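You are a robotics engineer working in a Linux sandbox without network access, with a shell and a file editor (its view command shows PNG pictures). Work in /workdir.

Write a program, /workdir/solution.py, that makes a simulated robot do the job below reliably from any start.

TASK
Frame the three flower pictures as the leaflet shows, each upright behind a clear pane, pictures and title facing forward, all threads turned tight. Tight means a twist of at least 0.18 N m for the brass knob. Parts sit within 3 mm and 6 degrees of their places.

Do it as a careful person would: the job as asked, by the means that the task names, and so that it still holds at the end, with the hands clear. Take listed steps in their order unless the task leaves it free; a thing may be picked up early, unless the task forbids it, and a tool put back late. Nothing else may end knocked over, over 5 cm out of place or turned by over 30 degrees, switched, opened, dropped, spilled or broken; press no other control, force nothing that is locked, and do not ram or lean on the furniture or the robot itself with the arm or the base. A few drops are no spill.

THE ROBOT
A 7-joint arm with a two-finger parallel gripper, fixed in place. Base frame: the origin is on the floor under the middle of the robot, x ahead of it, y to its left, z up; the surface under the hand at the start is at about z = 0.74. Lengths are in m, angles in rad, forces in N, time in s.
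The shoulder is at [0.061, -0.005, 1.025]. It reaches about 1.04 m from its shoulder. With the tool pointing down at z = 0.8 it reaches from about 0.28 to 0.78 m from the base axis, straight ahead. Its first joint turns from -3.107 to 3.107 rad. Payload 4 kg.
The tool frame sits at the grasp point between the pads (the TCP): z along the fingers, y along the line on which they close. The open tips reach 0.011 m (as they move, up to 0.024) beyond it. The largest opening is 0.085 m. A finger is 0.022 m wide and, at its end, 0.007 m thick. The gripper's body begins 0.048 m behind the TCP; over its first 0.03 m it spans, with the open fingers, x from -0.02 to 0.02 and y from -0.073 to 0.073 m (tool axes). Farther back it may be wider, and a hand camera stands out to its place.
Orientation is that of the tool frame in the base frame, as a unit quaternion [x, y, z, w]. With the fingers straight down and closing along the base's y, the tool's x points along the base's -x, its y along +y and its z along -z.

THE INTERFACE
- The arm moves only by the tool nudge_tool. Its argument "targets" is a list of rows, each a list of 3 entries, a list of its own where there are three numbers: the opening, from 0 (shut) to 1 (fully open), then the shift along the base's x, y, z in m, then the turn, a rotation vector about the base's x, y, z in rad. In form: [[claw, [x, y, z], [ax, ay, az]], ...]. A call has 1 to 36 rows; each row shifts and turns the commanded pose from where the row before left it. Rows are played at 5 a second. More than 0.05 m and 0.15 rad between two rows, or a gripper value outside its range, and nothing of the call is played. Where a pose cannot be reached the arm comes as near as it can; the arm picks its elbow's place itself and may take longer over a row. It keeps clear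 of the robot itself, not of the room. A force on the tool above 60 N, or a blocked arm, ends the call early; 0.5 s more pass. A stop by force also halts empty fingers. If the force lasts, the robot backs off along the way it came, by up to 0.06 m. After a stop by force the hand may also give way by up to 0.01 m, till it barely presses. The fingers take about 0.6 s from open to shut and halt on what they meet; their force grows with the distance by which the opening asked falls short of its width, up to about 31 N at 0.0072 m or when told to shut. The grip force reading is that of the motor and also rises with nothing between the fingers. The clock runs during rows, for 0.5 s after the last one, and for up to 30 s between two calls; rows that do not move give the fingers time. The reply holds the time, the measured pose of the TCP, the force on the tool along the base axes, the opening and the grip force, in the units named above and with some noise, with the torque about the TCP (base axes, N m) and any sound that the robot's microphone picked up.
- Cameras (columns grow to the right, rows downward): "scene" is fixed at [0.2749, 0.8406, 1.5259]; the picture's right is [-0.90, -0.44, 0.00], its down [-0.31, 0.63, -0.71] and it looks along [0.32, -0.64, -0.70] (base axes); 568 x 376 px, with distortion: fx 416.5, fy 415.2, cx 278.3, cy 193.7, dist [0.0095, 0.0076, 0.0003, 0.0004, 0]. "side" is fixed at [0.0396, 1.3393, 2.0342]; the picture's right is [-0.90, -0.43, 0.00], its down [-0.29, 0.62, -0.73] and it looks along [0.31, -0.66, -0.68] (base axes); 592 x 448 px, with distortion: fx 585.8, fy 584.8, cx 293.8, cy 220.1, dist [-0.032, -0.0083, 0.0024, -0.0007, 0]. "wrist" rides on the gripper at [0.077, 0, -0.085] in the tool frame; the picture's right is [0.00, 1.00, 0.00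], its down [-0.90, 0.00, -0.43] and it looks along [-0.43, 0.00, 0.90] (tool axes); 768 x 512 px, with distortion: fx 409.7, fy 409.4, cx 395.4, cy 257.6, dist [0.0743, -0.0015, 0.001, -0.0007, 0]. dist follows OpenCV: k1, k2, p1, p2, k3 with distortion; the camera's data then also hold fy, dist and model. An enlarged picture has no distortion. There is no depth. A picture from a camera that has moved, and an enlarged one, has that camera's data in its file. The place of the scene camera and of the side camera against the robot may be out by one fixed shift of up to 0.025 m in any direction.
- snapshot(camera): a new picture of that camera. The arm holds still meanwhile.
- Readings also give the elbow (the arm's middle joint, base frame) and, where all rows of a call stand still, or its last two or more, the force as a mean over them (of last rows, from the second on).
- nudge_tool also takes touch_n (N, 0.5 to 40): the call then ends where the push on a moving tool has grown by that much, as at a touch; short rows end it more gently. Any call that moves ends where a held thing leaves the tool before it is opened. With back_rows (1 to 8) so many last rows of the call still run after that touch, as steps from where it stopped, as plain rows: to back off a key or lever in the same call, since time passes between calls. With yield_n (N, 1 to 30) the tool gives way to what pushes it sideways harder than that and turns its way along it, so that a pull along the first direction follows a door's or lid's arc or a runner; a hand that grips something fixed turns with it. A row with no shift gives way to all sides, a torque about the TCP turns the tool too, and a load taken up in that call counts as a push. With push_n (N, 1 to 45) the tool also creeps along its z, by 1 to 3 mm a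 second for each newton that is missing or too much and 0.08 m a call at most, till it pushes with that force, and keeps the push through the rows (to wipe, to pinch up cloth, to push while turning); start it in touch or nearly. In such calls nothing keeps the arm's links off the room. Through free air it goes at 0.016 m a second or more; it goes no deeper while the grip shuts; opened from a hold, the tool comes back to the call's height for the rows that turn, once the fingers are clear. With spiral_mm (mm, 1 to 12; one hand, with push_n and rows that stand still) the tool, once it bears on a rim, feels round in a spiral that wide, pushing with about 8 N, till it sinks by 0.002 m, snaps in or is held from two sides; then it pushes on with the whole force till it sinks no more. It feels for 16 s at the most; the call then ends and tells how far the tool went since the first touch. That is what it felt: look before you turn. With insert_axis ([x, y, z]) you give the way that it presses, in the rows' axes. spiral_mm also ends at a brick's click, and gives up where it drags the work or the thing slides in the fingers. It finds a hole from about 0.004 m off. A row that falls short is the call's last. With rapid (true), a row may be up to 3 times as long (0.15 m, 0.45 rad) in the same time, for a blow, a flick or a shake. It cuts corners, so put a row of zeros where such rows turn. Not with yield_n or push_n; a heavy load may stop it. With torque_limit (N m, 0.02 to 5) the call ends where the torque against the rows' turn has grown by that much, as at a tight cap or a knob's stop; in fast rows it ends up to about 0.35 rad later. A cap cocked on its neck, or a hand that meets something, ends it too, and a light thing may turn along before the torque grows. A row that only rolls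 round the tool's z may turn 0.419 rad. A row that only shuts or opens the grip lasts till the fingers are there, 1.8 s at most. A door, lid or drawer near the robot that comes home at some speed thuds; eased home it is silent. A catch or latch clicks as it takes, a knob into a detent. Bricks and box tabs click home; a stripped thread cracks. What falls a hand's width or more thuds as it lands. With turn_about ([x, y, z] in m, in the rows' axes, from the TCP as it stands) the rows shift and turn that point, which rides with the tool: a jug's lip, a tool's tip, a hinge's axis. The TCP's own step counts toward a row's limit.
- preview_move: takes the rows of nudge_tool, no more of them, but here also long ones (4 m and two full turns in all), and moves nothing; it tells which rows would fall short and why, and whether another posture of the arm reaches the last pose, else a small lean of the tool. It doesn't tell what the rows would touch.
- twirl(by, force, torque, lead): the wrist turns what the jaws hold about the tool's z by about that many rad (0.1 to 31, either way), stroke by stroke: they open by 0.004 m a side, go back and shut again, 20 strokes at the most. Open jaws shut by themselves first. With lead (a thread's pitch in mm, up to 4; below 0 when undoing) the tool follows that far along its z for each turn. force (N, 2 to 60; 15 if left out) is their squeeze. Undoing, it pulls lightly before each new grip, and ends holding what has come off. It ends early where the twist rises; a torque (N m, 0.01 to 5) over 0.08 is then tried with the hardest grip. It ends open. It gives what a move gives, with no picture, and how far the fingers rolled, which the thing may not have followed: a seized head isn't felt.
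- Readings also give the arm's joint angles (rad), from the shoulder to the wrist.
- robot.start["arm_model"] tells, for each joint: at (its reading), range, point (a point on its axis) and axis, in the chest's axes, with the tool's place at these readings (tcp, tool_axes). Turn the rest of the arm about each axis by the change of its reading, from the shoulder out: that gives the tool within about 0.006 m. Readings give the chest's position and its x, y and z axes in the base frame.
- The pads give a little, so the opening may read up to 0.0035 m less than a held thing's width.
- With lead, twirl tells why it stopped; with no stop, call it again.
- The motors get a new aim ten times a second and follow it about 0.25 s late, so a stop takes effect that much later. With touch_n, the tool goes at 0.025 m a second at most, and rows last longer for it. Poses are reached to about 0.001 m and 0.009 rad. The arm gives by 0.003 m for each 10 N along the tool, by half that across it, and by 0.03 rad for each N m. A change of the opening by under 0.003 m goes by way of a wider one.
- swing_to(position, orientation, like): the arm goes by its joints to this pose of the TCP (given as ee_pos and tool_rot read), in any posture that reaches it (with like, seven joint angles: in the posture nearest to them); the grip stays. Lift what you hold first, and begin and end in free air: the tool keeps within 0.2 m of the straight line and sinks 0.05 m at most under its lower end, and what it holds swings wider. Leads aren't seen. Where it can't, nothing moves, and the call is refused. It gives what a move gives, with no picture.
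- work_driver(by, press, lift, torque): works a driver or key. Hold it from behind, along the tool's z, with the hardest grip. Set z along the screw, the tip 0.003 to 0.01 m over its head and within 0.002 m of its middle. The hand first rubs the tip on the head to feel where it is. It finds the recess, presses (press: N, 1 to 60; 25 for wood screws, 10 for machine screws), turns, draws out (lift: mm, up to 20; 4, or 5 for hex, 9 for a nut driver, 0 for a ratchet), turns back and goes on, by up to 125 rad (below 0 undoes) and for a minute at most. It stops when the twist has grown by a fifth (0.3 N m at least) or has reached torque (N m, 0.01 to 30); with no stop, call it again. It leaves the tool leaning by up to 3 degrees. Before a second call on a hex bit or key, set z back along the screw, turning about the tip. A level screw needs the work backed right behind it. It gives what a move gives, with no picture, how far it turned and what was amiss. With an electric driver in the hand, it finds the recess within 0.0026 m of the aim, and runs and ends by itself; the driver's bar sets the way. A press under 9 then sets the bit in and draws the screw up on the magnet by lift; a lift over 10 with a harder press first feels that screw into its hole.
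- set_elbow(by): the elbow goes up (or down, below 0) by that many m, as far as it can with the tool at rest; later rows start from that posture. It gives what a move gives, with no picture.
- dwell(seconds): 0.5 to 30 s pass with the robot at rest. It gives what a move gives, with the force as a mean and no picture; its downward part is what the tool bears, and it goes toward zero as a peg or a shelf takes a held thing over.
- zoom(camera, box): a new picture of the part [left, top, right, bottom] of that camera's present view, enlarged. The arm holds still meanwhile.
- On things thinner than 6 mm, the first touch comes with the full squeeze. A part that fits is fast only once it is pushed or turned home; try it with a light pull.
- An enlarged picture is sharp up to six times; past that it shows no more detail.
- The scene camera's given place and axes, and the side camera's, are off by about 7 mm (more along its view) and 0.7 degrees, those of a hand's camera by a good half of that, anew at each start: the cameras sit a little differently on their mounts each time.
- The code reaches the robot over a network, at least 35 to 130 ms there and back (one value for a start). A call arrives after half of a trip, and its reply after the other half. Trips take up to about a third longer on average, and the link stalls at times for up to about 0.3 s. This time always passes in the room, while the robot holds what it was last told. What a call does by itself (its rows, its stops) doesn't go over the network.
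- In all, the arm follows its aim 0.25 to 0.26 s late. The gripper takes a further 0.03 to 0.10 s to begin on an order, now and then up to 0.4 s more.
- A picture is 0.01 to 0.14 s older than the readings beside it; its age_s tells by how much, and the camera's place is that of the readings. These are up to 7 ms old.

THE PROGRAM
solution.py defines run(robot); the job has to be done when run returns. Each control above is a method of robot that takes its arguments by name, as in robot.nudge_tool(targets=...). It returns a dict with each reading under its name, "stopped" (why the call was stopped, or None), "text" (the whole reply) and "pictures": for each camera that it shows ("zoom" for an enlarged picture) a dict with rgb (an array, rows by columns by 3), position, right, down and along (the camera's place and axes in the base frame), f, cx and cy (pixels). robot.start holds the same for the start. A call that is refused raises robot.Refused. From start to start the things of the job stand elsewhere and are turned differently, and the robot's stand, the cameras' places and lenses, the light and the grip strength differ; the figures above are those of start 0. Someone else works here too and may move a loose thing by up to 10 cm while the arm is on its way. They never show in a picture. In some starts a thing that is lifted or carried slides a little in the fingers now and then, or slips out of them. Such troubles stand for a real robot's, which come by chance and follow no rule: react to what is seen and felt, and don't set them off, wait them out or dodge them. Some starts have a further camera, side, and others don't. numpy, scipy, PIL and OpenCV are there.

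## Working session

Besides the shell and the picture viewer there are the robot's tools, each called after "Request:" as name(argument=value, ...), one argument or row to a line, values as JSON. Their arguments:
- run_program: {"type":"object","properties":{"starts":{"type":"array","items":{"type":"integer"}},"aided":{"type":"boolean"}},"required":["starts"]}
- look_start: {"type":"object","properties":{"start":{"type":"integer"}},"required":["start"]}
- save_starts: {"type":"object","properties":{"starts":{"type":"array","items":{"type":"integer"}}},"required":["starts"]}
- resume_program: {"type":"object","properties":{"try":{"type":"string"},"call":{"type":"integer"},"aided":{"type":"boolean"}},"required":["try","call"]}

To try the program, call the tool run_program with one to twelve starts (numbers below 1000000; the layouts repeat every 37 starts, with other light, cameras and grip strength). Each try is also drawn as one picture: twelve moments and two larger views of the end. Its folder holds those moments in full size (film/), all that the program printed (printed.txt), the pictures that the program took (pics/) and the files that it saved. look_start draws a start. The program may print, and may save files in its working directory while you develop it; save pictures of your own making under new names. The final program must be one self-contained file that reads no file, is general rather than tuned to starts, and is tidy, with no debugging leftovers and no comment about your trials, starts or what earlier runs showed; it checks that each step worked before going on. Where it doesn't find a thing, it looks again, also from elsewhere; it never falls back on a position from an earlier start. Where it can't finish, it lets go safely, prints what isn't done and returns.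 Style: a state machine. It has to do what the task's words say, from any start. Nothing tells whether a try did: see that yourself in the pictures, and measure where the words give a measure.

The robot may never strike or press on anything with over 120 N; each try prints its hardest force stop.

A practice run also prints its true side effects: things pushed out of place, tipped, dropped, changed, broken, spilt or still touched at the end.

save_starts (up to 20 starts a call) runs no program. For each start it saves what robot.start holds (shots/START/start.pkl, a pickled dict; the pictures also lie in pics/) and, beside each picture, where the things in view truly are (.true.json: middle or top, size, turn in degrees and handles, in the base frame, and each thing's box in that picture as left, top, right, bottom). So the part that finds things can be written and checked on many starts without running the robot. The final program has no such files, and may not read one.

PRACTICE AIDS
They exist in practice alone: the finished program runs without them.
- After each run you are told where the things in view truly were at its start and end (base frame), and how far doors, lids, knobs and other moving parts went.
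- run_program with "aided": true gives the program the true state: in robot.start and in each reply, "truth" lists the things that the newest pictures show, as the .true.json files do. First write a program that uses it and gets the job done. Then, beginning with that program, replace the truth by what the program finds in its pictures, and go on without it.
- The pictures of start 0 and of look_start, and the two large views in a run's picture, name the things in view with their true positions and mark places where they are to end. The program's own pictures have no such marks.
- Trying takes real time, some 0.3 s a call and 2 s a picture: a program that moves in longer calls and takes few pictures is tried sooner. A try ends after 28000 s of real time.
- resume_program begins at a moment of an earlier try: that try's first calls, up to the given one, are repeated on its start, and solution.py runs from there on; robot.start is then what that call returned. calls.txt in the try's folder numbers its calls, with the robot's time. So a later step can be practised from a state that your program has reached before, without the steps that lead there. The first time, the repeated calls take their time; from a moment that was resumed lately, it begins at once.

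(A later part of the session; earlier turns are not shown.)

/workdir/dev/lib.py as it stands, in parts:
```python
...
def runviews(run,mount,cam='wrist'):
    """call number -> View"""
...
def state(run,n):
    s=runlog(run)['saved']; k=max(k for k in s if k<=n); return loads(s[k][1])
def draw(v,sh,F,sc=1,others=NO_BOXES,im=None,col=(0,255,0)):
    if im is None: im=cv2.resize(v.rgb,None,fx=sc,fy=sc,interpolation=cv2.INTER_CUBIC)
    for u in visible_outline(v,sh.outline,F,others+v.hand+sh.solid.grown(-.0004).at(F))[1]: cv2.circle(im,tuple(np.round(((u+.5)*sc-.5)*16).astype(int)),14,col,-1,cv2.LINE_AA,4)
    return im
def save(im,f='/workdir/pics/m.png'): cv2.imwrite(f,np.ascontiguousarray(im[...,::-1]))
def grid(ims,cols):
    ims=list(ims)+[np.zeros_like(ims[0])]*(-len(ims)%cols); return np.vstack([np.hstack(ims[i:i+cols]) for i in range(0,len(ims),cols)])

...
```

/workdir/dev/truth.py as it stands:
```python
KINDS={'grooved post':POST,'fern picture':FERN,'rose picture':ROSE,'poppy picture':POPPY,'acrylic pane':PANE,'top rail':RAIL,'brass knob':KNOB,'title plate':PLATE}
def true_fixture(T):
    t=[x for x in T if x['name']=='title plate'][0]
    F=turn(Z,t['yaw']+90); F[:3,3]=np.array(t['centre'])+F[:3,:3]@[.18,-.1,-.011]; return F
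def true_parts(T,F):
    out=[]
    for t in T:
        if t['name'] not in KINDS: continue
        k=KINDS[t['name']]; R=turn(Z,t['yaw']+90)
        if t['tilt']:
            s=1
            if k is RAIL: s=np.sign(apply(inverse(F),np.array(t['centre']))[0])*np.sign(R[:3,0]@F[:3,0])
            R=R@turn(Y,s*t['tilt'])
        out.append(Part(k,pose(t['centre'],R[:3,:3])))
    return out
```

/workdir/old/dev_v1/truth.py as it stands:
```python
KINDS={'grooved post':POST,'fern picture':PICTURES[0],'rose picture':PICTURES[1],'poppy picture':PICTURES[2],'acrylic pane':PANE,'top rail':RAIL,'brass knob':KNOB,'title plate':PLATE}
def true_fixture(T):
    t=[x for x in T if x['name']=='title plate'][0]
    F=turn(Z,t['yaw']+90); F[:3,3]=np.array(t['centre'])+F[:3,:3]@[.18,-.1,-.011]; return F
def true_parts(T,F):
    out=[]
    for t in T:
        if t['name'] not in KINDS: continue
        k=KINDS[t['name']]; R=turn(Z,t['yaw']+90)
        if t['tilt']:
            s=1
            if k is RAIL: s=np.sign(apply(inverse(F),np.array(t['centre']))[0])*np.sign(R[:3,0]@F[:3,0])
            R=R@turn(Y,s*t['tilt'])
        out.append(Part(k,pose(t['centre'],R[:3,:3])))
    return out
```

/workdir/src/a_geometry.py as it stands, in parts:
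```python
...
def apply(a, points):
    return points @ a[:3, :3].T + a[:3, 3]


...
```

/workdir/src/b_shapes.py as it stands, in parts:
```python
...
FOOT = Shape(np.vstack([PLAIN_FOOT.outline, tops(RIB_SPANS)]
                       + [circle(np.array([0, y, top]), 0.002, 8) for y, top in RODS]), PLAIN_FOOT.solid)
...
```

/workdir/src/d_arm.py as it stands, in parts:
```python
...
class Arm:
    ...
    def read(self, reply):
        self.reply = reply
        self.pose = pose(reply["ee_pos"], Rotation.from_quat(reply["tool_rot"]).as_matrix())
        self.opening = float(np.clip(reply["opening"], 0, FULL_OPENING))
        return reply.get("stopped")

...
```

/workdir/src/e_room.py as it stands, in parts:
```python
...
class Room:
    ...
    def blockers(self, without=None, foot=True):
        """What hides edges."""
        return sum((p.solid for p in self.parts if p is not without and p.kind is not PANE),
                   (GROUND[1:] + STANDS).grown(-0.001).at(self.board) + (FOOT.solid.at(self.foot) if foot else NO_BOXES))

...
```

```bash
cd /workdir && sed -n '205,425p' runs/019_start19/notes.txt | grep -v "   back\|   down\|REFUSED\|== " | cut -c1-200
```

```text
#335 t658 put 0.911 [-1.9 0.2 -0.8 | 3 -1 7] foot 0.619 [-2.3 0.4 0.0 | -0 -0 7] 0.003
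#342 t674 check foot 0.600 [0.8 0.3 -0.0 | -0 -0 17]
#342 t674 plan  knob [-0.157 -0.126  0.015] to [0.003 0.144 0.163] tilt 10 cost 0.300 fall 0.000 0.016
#345 t678 seen 0.901 [-0.0 0.3 -0.0 | 0 0 -1]
#349 t684 at grasp False [-0.6 0.5 -0.4 | -1 -4 -1] [-0.4, 0.7, 0.1]
#350 t685 gripped 0.026 20.800 [-0.5 0.5 -0.5 | -1 -4 -1] [0.4, 0.3, -0.2]
#354 t694 held 1 0.954 end [0.0 0.1 0.4 | 5 -3 -0] 0.026
#356 t696 over [ 0.7 -0.4 14.1] [ 5. -5.  3.] [0.5, 0.1, -0.8] [0.0, -0.01, -0.01]
#357 t697 over [-0.5  0.1 13.8] [ 5. -5.  3.] [0.3, -0.2, -0.9] [-0.01, 0.0, 0.0]
#358 t699 lower 0.000 True [-1.2  0.3  8.6] [ 4. -3.  3.] [-1.1, -0.9, 0.0] [0.0, 0.05, 0.01]
#360 t700 held 1 0.933 end [0.0 0.1 0.4 | 5 -3 0] 0.026
#362 t702 held 2 0.933 end [0.0 0.1 0.3 | 5 -3 0] 0.026
#362 t702 held? 0.963 [0.2 0.3 1.2 | 4 -2 -0]
#364 t706 over [ 0.8  0.3 15.8] [ 5. -5.  3.] [0.3, 0.1, -0.7] [-0.02, -0.02, 0.02]
#365 t707 over [-0.2 -0.6 13.4] [ 5. -5.  3.] [1.0, -0.3, -0.7] [-0.04, 0.02, 0.03]
#366 t708 lower 0.000 True [-0.7  1.2  8.5] [ 7. -4.  3.] [-1.0, 0.3, 0.0] [-0.01, 0.05, -0.01]
#369 t714 pull False [0.1 -0.7 6.0 | 5 -0 6] [0.7, -0.4, -0.4]
#373 t719 held 1 0.520 end [0.0 0.1 1.0 | 8 -4 0] 0.026
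#375 t720 held 2 0.602 end [-0.0 0.1 -0.1 | 2 -1 0] 0.026
#375 t720 held? 0.919 [2.7 4.8 2.5 | 215 -124 0]
#375 t720 SETBACK in align the knob has slid too far in the fingers
#380 t726 held 1 0.886 end [0.0 -0.1 0.0 | 2 -1 -0] 0.026
#382 t729 over [-0.7  1.3  4.9] [-5.  3. -0.] [-0.1, 0.7, 0.2] [0.02, -0.01, 0.01]
#383 t729 over [ 0.4 -0.2  4.1] [-5.  3. -0.] [-0.2, 0.1, -1.2] [0.02, 0.01, 0.0]
#384 t731 lower -0.003 True [ 0.3 -0.   1.2] [-5.  3. -0.] [-0.3, 0.8, 0.7] [0.02, -0.02, 0.02]
#387 t734 put 0.935 [0.0 -0.6 1.7 | 1 -0 0] foot 0.428 [0.3 0.5 -0.0 | 0 0 -9] 0.002
#393 t746 check foot 0.637 [0.3 -0.1 -0.0 | -0 -0 2]
#393 t746 plan  knob [-0.097  0.1    0.015] to [0.003 0.144 0.163] tilt 10 cost 0.300 fall 0.000 0.016
#396 t751 seen 0.906 [0.4 -1.5 -0.0 | 0 -0 0]
#400 t757 at grasp False [0.1 0.1 0.1 | 2 -2 2] [-0.3, 1.1, 0.6]
#401 t758 gripped 0.026 20.700 [0.2 0.3 -0.3 | 2 -2 2] [0.7, -0.4, 0.7]
#405 t764 held 1 0.923 end [0.1 0.0 -0.1 | 1 -3 0] 0.026
#407 t766 over [ 0.9 -0.2 14.8] [-2.  2.  1.] [0.3, 0.6, -1.8] [0.02, 0.03, 0.04]
#408 t767 over [-0.1  0.2 13.7] [1. 0. 1.] [-0.2, -0.4, -0.5] [0.02, 0.0, 0.03]
#409 t769 lower 0.000 True [-1.  -0.3  9.5] [0. 2. 1.] [-1.6, -0.1, -0.8] [-0.01, 0.04, 0.01]
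#411 t771 held 1 0.867 end [0.0 0.0 -0.1 | 0 -1 0] 0.026
#413 t772 held 2 0.842 end [0.0 0.1 -0.1 | 1 -2 -0] 0.026
#413 t772 held? 0.892 [-0.4 -0.2 -1.3 | -2 4 -0]
#415 t776 over [ 0.2  0.1 15. ] [1. 0. 1.] [1.1, -0.3, -0.9] [-0.03, 0.05, 0.03]
#416 t778 lower 0.000 True [-1.3  1.2  6. ] [2. 3. 3.] [-1.2, 2.6, -3.0] [0.1, 0.04, 0.06]
#419 t784 pull False [2.0 -1.4 7.4 | -3 -9 4] [-0.4, -0.2, -0.4]
#423 t789 held 1 0.557 end [0.1 0.1 -1.3 | 0 -0 -0] 0.026
#425 t790 held 2 0.543 end [0.0 0.1 -1.3 | -1 1 -0] 0.026
#425 t790 held? 0.755 [1.7 1.1 -1.4 | 41 -72 -0]
#428 t794 over [ 0.3  0.3 16.2] [ 0.  0. -0.] [-0.4, 0.0, 0.4] [0.02, -0.01, 0.01]
#429 t796 lower 0.000 True [-0.5 -0.2 10.5] [0. 0. 2.] [0.2, -0.2, 0.5] [0.0, -0.01, -0.01]
#432 t802 pull False [0.2 0.4 7.3 | 0 0 0] [-0.5, -0.6, -1.5]
#436 t806 held 1 0.821 end [-0.0 0.0 0.4 | 1 -1 -0] 0.026
#438 t808 held 2 0.833 end [-0.1 0.0 0.5 | -0 1 -0] 0.026
#438 t808 held? 0.833 [-0.1 0.0 0.5 | -0 1 -0]
#440 t812 over [ 0.7 -0.1 13.8] [ 0.  2. -5.] [0.0, -0.1, -0.4] [-0.01, 0.03, -0.03]
#441 t813 lower 0.000 True [ 0.1  0.2 10.4] [ 0.  2. -5.] [0.1, -0.9, 0.3] [0.0, -0.02, -0.01]
#444 t818 pull False [1.0 0.1 7.2 | 0 0 0] [0.1, -0.8, -1.1]
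#448 t823 held 1 0.782 end [0.2 0.1 0.5 | 4 -6 -0] 0.026
#450 t824 held 2 0.798 end [0.2 0.1 0.5 | 4 -7 -0] 0.026
#450 t824 held? 0.881 [1.7 1.0 1.2 | 41 -72 -0]
#452 t828 over [ 0.1  0.2 14.7] [-1. -2. -1.] [0.3, -0.4, -0.6] [-0.02, 0.01, 0.02]
#453 t830 lower 0.000 True [ 0.4 -0.4  9.5] [-1. -2. -1.] [0.1, -1.7, 0.7] [0.0, 0.03, -0.01]
#456 t835 pull False [0.2 -0.1 7.6 | 3 0 0] [0.2, -0.5, 0.5]
#459 t840 SETBACK in try_again the knob does not go in
#464 t846 held 1 0.696 end [0.2 0.1 0.8 | 5 -9 -0] 0.026
#466 t847 held 2 0.696 end [0.2 0.1 0.8 | 5 -9 -0] 0.026
#466 t847 held? 0.920 [1.7 1.0 1.3 | 42 -73 -0]
#469 t852 over [0.7 0.2 5.3] [ 0. -2.  3.] [-0.4, 0.2, -0.5] [-0.02, 0.0, 0.02]
#470 t854 lower -0.003 True [0.1 0.3 0.7] [ 0. -2.  3.] [-0.1, -0.2, 0.9] [-0.02, 0.01, -0.03]
#473 t857 put 0.958 [0.2 -0.4 -0.2 | 0 0 -0] foot 0.502 [0.6 0.6 0.0 | 0 0 -6] 0.002
#479 t868 check foot 0.623 [0.0 0.2 0.0 | 0 0 -0]
#479 t868 plan  knob [-0.097  0.1    0.015] to [0.003 0.144 0.163] tilt 10 cost 0.628 fall 0.000 0.016
#482 t873 seen 0.875 [0.3 -0.4 -0.0 | 0 -0 0]
#486 t879 at grasp False [0.1 -0.5 -0.7 | 1 2 3] [0.5, 0.6, -1.1]
#487 t880 gripped 0.026 20.400 [-0.0 -0.2 -1.3 | 1 2 3] [0.2, 0.0, 2.0]
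#491 t887 held 1 0.896 end [0.1 0.0 0.4 | -0 -7 -0] 0.026
#493 t890 over [ 0.4  0.4 15.5] [1. 2. 3.] [0.1, -0.4, -0.6] [0.0, -0.02, 0.03]
#494 t892 lower 0.000 True [0.8 0.5 9.8] [-1.  2.  2.] [0.5, -0.4, -0.3] [-0.03, -0.03, 0.02]
#496 t894 held 1 0.921 end [0.1 0.0 0.4 | -0 -4 -0] 0.026
#498 t895 held 2 0.916 end [0.1 0.0 0.4 | -0 -5 -0] 0.026
#498 t895 held? 0.950 [-0.4 0.0 -0.7 | -0 1 0]
#500 t898 over [ 0.6  0.2 15.4] [-1.  2.  2.] [-0.6, 0.0, -1.4] [0.0, 0.01, 0.0]
#501 t901 lower 0.000 True [-1.   0.2  5.8] [1. 0. 3.] [-0.9, -0.4, -0.3] [0.0, -0.03, 0.03]
#504 t905 pull True [0.1 -0.0 0.0 | -1 -1 -2] [-1.1, 0.1, -0.2]
#574 t1060    firm [0.104 0.143 0.233 0.117 0.159 0.171 0.192 0.254 0.229 0.203 0.19  0.197 0.183 0.138 0.173 0.134] [ 0.243 -0.771  0.713] [-0.1, 3.9, 0.2] [0.14, 0.01, 0.14] 0.026
#594 t1080    firm [0.273 0.18  0.117 0.207 0.192 0.182 0.221 0.133 0.141 0.147 0.207 0.17  0.207 0.195 0.188 0.218] [ 6.887 -0.908  0.165] [3.5, 12.0, 0.9] [0.38, -0.1, 0.24] 0.027
#614 t1101    firm [0.219 0.148 0.215 0.201 0.18  0.178 0.166 0.145 0.153 0.176 0.155 0.137 0.244 0.273 0.283 0.254] [ 6.833 -0.433  0.322] [3.9, 11.5, 1.7] [0.31, -0.11, 0.27] 0.027
#616 t1104 SETBACK in release the arm fell short
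#625 t1127 check foot 0.670 [-0.1 -2.1 0.0 | 0 0 -6]
#625 t1127 plan  knob [ 0.088 -0.068  0.015] to [ 0.003 -0.146  0.163] tilt 0 cost 0.000 fall 0.000 0.016
#628 t1134 seen 0.868 [0.1 -0.3 0.0 | 0 -0 0]
#632 t1140 at grasp False [-0.1 -0.0 0.0 | 1 3 4] [0.1, 0.1, -0.3]
#633 t1141 gripped 0.026 19.900 [-0.1 0.2 -0.5 | 1 3 4] [0.3, -0.8, 1.1]
#637 t1146 held 1 0.912 end [-0.0 -0.0 0.2 | 0 -0 0] 0.026
#639 t1148 over [ 0.6  0.2 15. ] [0. 5. 3.] [0.0, 0.7, -1.1] [0.0, 0.01, -0.02]
#640 t1150 lower 0.000 True [-0.1  0.4  9.8] [0. 5. 3.] [0.0, 0.5, 0.6] [0.0, 0.04, -0.02]
#642 t1152 held 1 0.912 end [-0.0 -0.0 0.2 | -0 1 0] 0.026
#644 t1153 held 2 0.922 end [-0.0 -0.0 0.2 | -0 0 0] 0.026
#644 t1153 held? 0.946 [0.2 0.1 0.7 | 0 -1 0]
#646 t1156 over [ 0.9 -0.3 15.2] [0. 5. 3.] [0.5, 0.2, -0.2] [0.0, 0.01, 0.01]
#647 t1157 over [-0.   0.9 13. ] [0. 5. 3.] [-1.0, 0.1, -0.1] [-0.02, 0.03, 0.02]
#648 t1158 over [-0.8 -1.  13.2] [0. 5. 3.] [-0.6, 0.1, -1.0] [0.02, -0.02, 0.0]
#649 t1160 lower 0.000 True [-0.1 -0.6  9.7] [0. 5. 3.] [-0.1, 0.3, 0.9] [-0.01, 0.01, -0.01]
#652 t1165 pull False [0.6 -0.9 7.8 | 1 -2 -0] [0.9, 0.2, -0.9]
#656 t1170 held 1 0.884 end [-0.3 -0.1 0.1 | -7 11 0] 0.026
#658 t1171 held 2 0.910 end [-0.3 -0.2 0.1 | -7 12 0] 0.026
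#658 t1171 held? 0.955 [-0.9 -0.6 0.3 | -25 44 0]
#660 t1175 over [ 0.4  0.2 15.1] [ 2. -3. -3.] [-0.4, 0.4, -1.2] [0.01, 0.02, 0.0]
#661 t1177 lower 0.000 True [-0.1 -0.3  9.7] [ 2. -3. -3.] [-0.6, -0.6, -0.5] [0.02, -0.02, 0.0]
#664 t1182 pull False [0.3 -1.5 6.9 | -1 2 2] [0.3, 0.6, -1.5]
#668 t1187 held 1 0.944 end [0.0 0.0 0.2 | 1 -1 -0] 0.026
#670 t1188 held 2 0.941 end [0.0 0.0 0.2 | 1 -1 0] 0.026
#670 t1188 held? 0.962 [0.2 0.1 0.7 | 1 -2 0]
#672 t1192 over [-0.3 -0.7 15.5] [ 7.  0. -7.] [0.1, 0.7, -1.3] [-0.02, -0.03, -0.02]
#673 t1193 over [ 0.   0.6 12.7] [ 7.  2. -7.] [0.2, 0.2, -0.2] [0.0, -0.01, 0.01]
#674 t1195 lower 0.000 True [-0.4  0.1  9.8] [ 7.  2. -7.] [0.4, -0.2, 1.2] [-0.03, -0.01, 0.0]
#677 t1201 pull False [0.4 -0.1 7.9 | -1 -3 -7] [-0.5, -0.6, -0.8]
#681 t1206 held 1 0.904 end [-0.1 -0.0 0.2 | -1 2 0] 0.026
#683 t1207 held 2 0.911 end [-0.0 0.0 0.2 | -1 1 0] 0.026
#683 t1207 held? 0.911 [-0.0 0.0 0.2 | -1 1 0]
#685 t1211 over [ 0.1  0.5 15.4] [ 1.  1. -3.] [0.2, 0.9, -0.5] [-0.02, -0.01, 0.01]
#686 t1213 lower 0.000 True [-0.1  0.3  9.7] [ 1.  1. -3.] [-0.3, -0.7, 0.2] [0.01, 0.0, 0.04]
#689 t1218 pull False [-0.2 -0.9 7.1 | 0 0 3] [0.1, 0.1, -0.3]
#692 t1223 SETBACK in try_again the knob does not go in
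#697 t1227 held 1 0.934 end [0.0 0.0 0.1 | 1 -2 0] 0.026
#699 t1230 over [0.3 1.  5.3] [-7. -1.  1.] [-0.2, 0.5, -1.6] [0.03, -0.02, -0.01]
#700 t1230 over [-0.2 -0.4  3.5] [-7. -1.  1.] [-1.3, 0.3, -0.3] [-0.01, 0.06, 0.0]
#701 t1232 lower -0.003 True [-0.1 -0.1 -0.1] [-6. -3.  1.] [-0.8, 0.2, 0.4] [0.03, -0.04, -0.02]
#704 t1235 put 0.941 [0.1 -0.2 -0.5 | 0 -0 0] foot 0.591 [3.8 -0.1 0.0 | 0 0 -29] 0.008
#710 t1247 check foot 0.668 [0.1 0.2 0.0 | 0 0 -0]
#710 t1247 plan  knob [ 0.083 -0.191  0.015] to [ 0.003 -0.146  0.163] tilt 0 cost 0.000 fall 0.000 0.016
#713 t1252 seen 0.858 [0.4 -0.3 -0.0 | -0 -0 0]
#717 t1258 at grasp False [0.9 -0.5 0.2 | 1 2 0] [-0.4, -0.1, -0.4]
#718 t1259 gripped 0.026 21.000 [0.9 -0.6 -0.3 | 1 4 0] [1.6, 0.3, 0.6]
#722 t1265 held 1 0.821 end [0.0 -0.0 0.2 | -1 -2 -0] 0.026
#724 t1267 over [-0.8 -1.  14.9] [-0.  4.  1.] [-0.8, 0.5, -0.8] [0.01, 0.01, 0.0]
```

```bash
cd /workdir && cat > t30.py <<'E'
exec(open('dev/lib.py').read())
run='019_start19'; S=state(run,335); V=runviews(run,S['arm'].mount); r=S['room']
ks=[k for k in V if 335<=k<=342]; print(ks)
for k in ks: print([ (x['name'],x['centre'],x['yaw']) for x in V[k].truth if any(w in x['name'] for w in ('foot','post','rail'))])
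print(r.board[:3,3], np.degrees(np.arctan2(r.board[1,0],r.board[0,0])))
print(apply(r.board,np.array([[0,y,0] for y in (.144,.048,-.048,-.144)])))
ims=[draw(V[k],FOOT,r.foot,1.3,r.blockers(foot=False)) for k in ks]
save(grid(ims,2))
E
python t30.py
```

```text
[335, 339, 342]
[('grooved post', [0.565, 0.47, 0.829], -89.0), ('grooved post', [0.565, 0.373, 0.829], -91.0), ('grooved post', [0.565, 0.278, 0.829], -90.0), ('grooved post', [0.565, 0.181, 0.829], -90.0), ('top rail', [0.565, 0.324, 0.893], -90.0), ('frame foot', [0.557, 0.325, 0.831], -90.0)]
[('grooved post', [0.565, 0.47, 0.829], -89.0), ('grooved post', [0.565, 0.373, 0.829], -91.0), ('grooved post', [0.565, 0.278, 0.829], -90.0), ('grooved post', [0.565, 0.181, 0.829], -90.0), ('top rail', [0.565, 0.324, 0.893], -90.0), ('frame foot', [0.557, 0.325, 0.831], -90.0)]
[('grooved post', [0.565, 0.47, 0.829], -89.0), ('grooved post', [0.565, 0.373, 0.829], -91.0), ('grooved post', [0.565, 0.278, 0.829], -90.0), ('grooved post', [0.565, 0.181, 0.829], -90.0), ('top rail', [0.565, 0.324, 0.893], -90.0), ('frame foot', [0.557, 0.325, 0.831], -90.0)]
[0.565 0.325 0.751] 0.09380994065134589
[[0.565 0.469 0.751]
 [0.565 0.373 0.751]
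 [0.565 0.277 0.751]
 [0.565 0.181 0.751]]
```

View /workdir/pics/m.png

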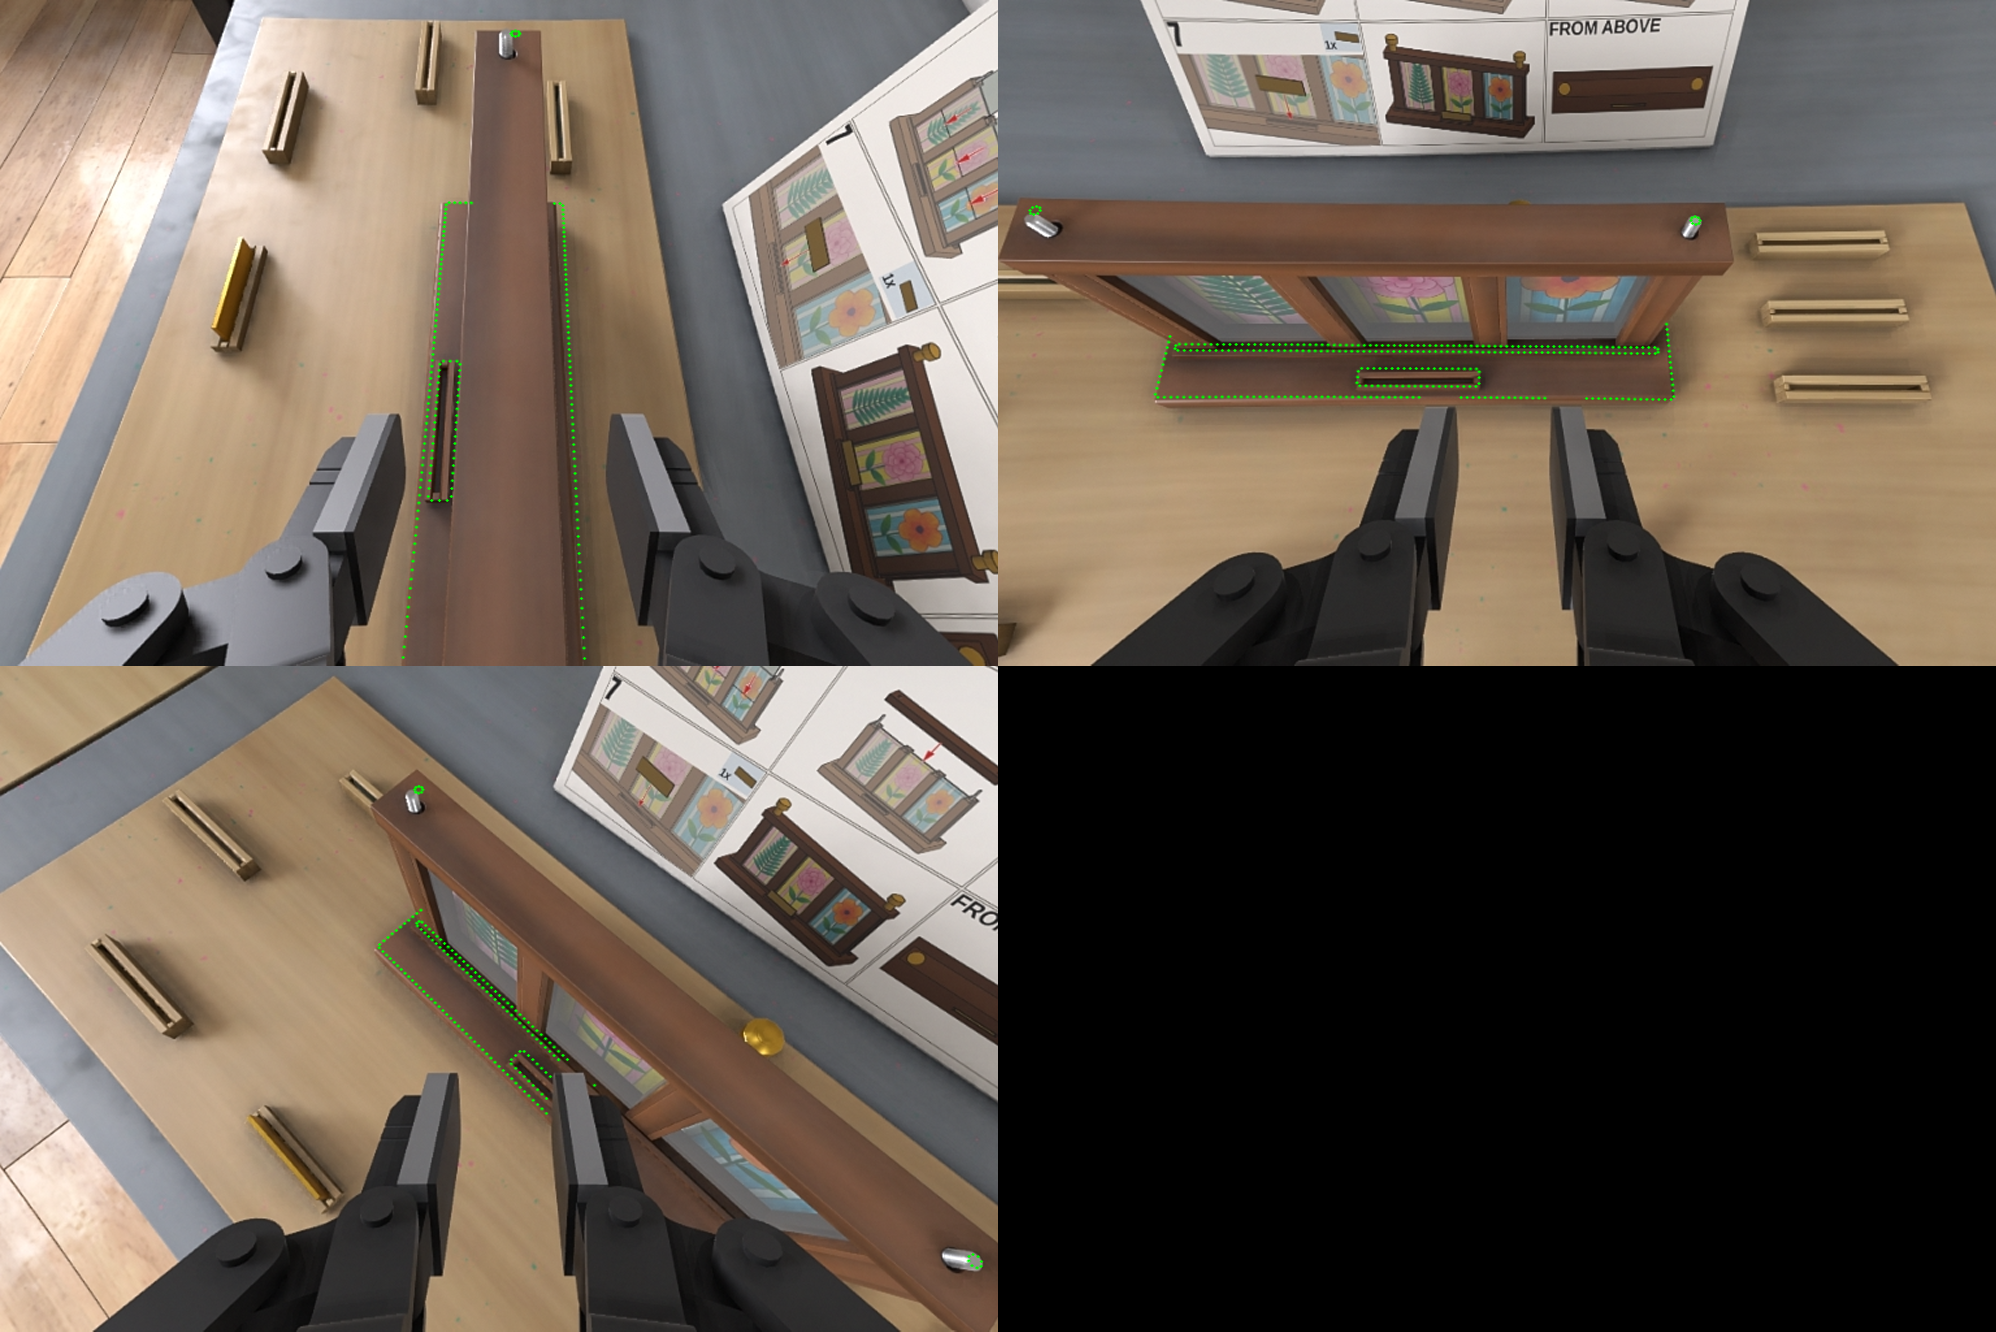

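```bash
cd /workdir && grep -n "check foot\|put \|SETBACK" runs/019_start19/notes.txt | head -30 | cut -c1-200; echo; grep -c "check foot" runs/019_start*/notes.txt;  grep "check foot" runs/019_start{0,1,3,4,6,7,8,9,10}/notes.txt
```

```text
37:#58 t150 put 0.673 [0.0 -0.2 0.4 | 1 2 6] foot 0.833 [0.5 -0.4 -0.0 | 0 0 -1] 0.001
51:#83 t203 put 0.875 [-0.0 0.4 -0.1 | 2 1 3] foot 0.809 [0.3 -0.3 -0.0 | 0 0 -4] 0.001
65:#109 t258 put 0.795 [0.0 0.5 0.1 | 1 2 1] foot 0.845 [0.3 -0.2 -0.0 | 0 0 -1] 0.000
69:#114 t275 SETBACK in approach the post is not where it was
84:#134 t310 put 0.708 [-0.5 0.3 -0.2 | -1 1 -5] foot 0.730 [-0.4 1.1 -0.0 | -0 -0 3] 0.001
97:#156 t350 put 0.880 [0.4 0.1 0.4 | 1 3 6] foot 0.874 [-0.0 0.1 -0.0 | -0 -0 1] 0.000
108:#175 t383 put 0.985 [0.1 0.0 -0.0 | -0 -1 2] foot 0.899 [0.1 0.1 -0.0 | -0 -0 1] 0.000
119:#194 t412 put 0.846 [-0.0 -0.0 -0.1 | -1 -0 11] foot 0.815 [-0.4 0.1 -0.0 | 0 0 -1] 0.001
131:#214 t444 put 0.955 [-0.1 -0.0 -0.4 | -0 -1 5] foot 0.874 [-0.2 0.2 -0.0 | -0 -0 -0] 0.000
144:#235 t479 put 0.880 [-0.1 0.0 0.2 | -0 -4 0] foot 0.910 [-0.1 -0.0 -0.0 | -0 -0 1] 0.000
155:#254 t510 put 0.787 [-0.4 -0.0 0.3 | 0 -4 4] foot 0.843 [-0.3 0.4 -0.0 | -0 -0 0] 0.000
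166:#273 t540 put 1.000 [0.4 0.0 -0.1 | 0 -4 2] foot 0.902 [0.1 0.1 -0.0 | -0 -0 1] 0.000
172:#283 t557 SETBACK in grasp the fingers missed the top rail
189:#309 t603 put 0.822 [0.4 -0.2 -1.6 | -4 -0 5] foot 0.000 [-0.0 0.0 -0.0 | -0 -0 -0] 0.000
192:#315 t616 check foot 0.634 [2.3 -0.4 -0.0 | 0 0 -14]
205:#335 t658 put 0.911 [-1.9 0.2 -0.8 | 3 -1 7] foot 0.619 [-2.3 0.4 0.0 | -0 -0 7] 0.003
208:#342 t674 check foot 0.600 [0.8 0.3 -0.0 | -0 -0 17]
233:#375 t720 SETBACK in align the knob has slid too far in the fingers
241:#387 t734 put 0.935 [0.0 -0.6 1.7 | 1 -0 0] foot 0.428 [0.3 0.5 -0.0 | 0 0 -9] 0.002
244:#393 t746 check foot 0.637 [0.3 -0.1 -0.0 | -0 -0 2]
292:#459 t840 SETBACK in try_again the knob does not go in
301:#473 t857 put 0.958 [0.2 -0.4 -0.2 | 0 0 -0] foot 0.502 [0.6 0.6 0.0 | 0 0 -6] 0.002
304:#479 t868 check foot 0.623 [0.0 0.2 0.0 | 0 0 -0]
352:#616 t1104 SETBACK in release the arm fell short
356:#625 t1127 check foot 0.670 [-0.1 -2.1 0.0 | 0 0 -6]
406:#692 t1223 SETBACK in try_again the knob does not go in
414:#704 t1235 put 0.941 [0.1 -0.2 -0.5 | 0 -0 0] foot 0.591 [3.8 -0.1 0.0 | 0 0 -29] 0.008
417:#710 t1247 check foot 0.668 [0.1 0.2 0.0 | 0 0 -0]
467:#777 t1337 SETBACK in try_again the knob does not go in
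475:#789 t1349 put 0.957 [0.3 -0.2 -1.6 | 0 0 -0] foot 0.679 [-0.3 -0.9 0.0 | 0 0 -1] 0.001

runs/019_start0/notes.txt:0
runs/019_start1/notes.txt:2
runs/019_start10/notes.txt:3
runs/019_start19/notes.txt:25
runs/019_start3/notes.txt:1
runs/019_start4/notes.txt:2
runs/019_start6/notes.txt:2
runs/019_start7/notes.txt:1
runs/019_start8/notes.txt:1
runs/019_start9/notes.txt:5
runs/019_start1/notes.txt:#157 t364 check foot 0.925 [0.2 0.1 -0.0 | 0 0 -0]
runs/019_start1/notes.txt:#210 t466 check foot 0.901 [-0.1 -0.1 0.0 | 0 -0 0]
runs/019_start3/notes.txt:#156 t346 check foot 0.873 [0.2 -0.4 0.0 | -0 0 -0]
runs/019_start4/notes.txt:#75 t167 check foot 0.865 [-0.1 -0.1 0.0 | 0 0 2]
runs/019_start4/notes.txt:#326 t636 check foot 0.775 [-0.2 -0.2 0.0 | -0 -0 -1]
runs/019_start6/notes.txt:#127 t333 check foot 0.895 [0.3 0.2 0.0 | -0 -0 -1]
runs/019_start6/notes.txt:#188 t455 check foot 0.899 [0.0 -0.1 0.0 | 0 0 1]
runs/019_start7/notes.txt:#175 t354 check foot 0.814 [0.2 -0.5 0.0 | 0 0 1]
runs/019_start8/notes.txt:#148 t336 check foot 0.893 [0.1 0.1 0.0 | 0 -0 0]
runs/019_start9/notes.txt:#67 t169 check foot 0.772 [0.4 -0.2 0.0 | 0 0 -0]
runs/019_start9/notes.txt:#148 t369 check foot 0.866 [0.1 0.0 0.0 | -0 -0 0]
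runs/019_start9/notes.txt:#569 t1081 check foot 0.633 [2.3 0.4 0.0 | -0 -0 13]
runs/019_start9/notes.txt:#631 t1159 check foot 0.639 [-0.2 -0.0 0.0 | 0 0 -2]
runs/019_start9/notes.txt:#663 t1198 check foot 0.868 [-1.3 -0.1 0.0 | 0 0 -12]
runs/019_start10/notes.txt:#111 t224 check foot 0.893 [-0.2 0.6 -0.0 | 0 -0 0]
runs/019_start10/notes.txt:#212 t449 check foot 0.885 [0.3 -0.4 0.0 | 0 -0 1]
runs/019_start10/notes.txt:#656 t1221 check foot 0.830 [-1.0 0.1 0.0 | -0 0 -14]
```

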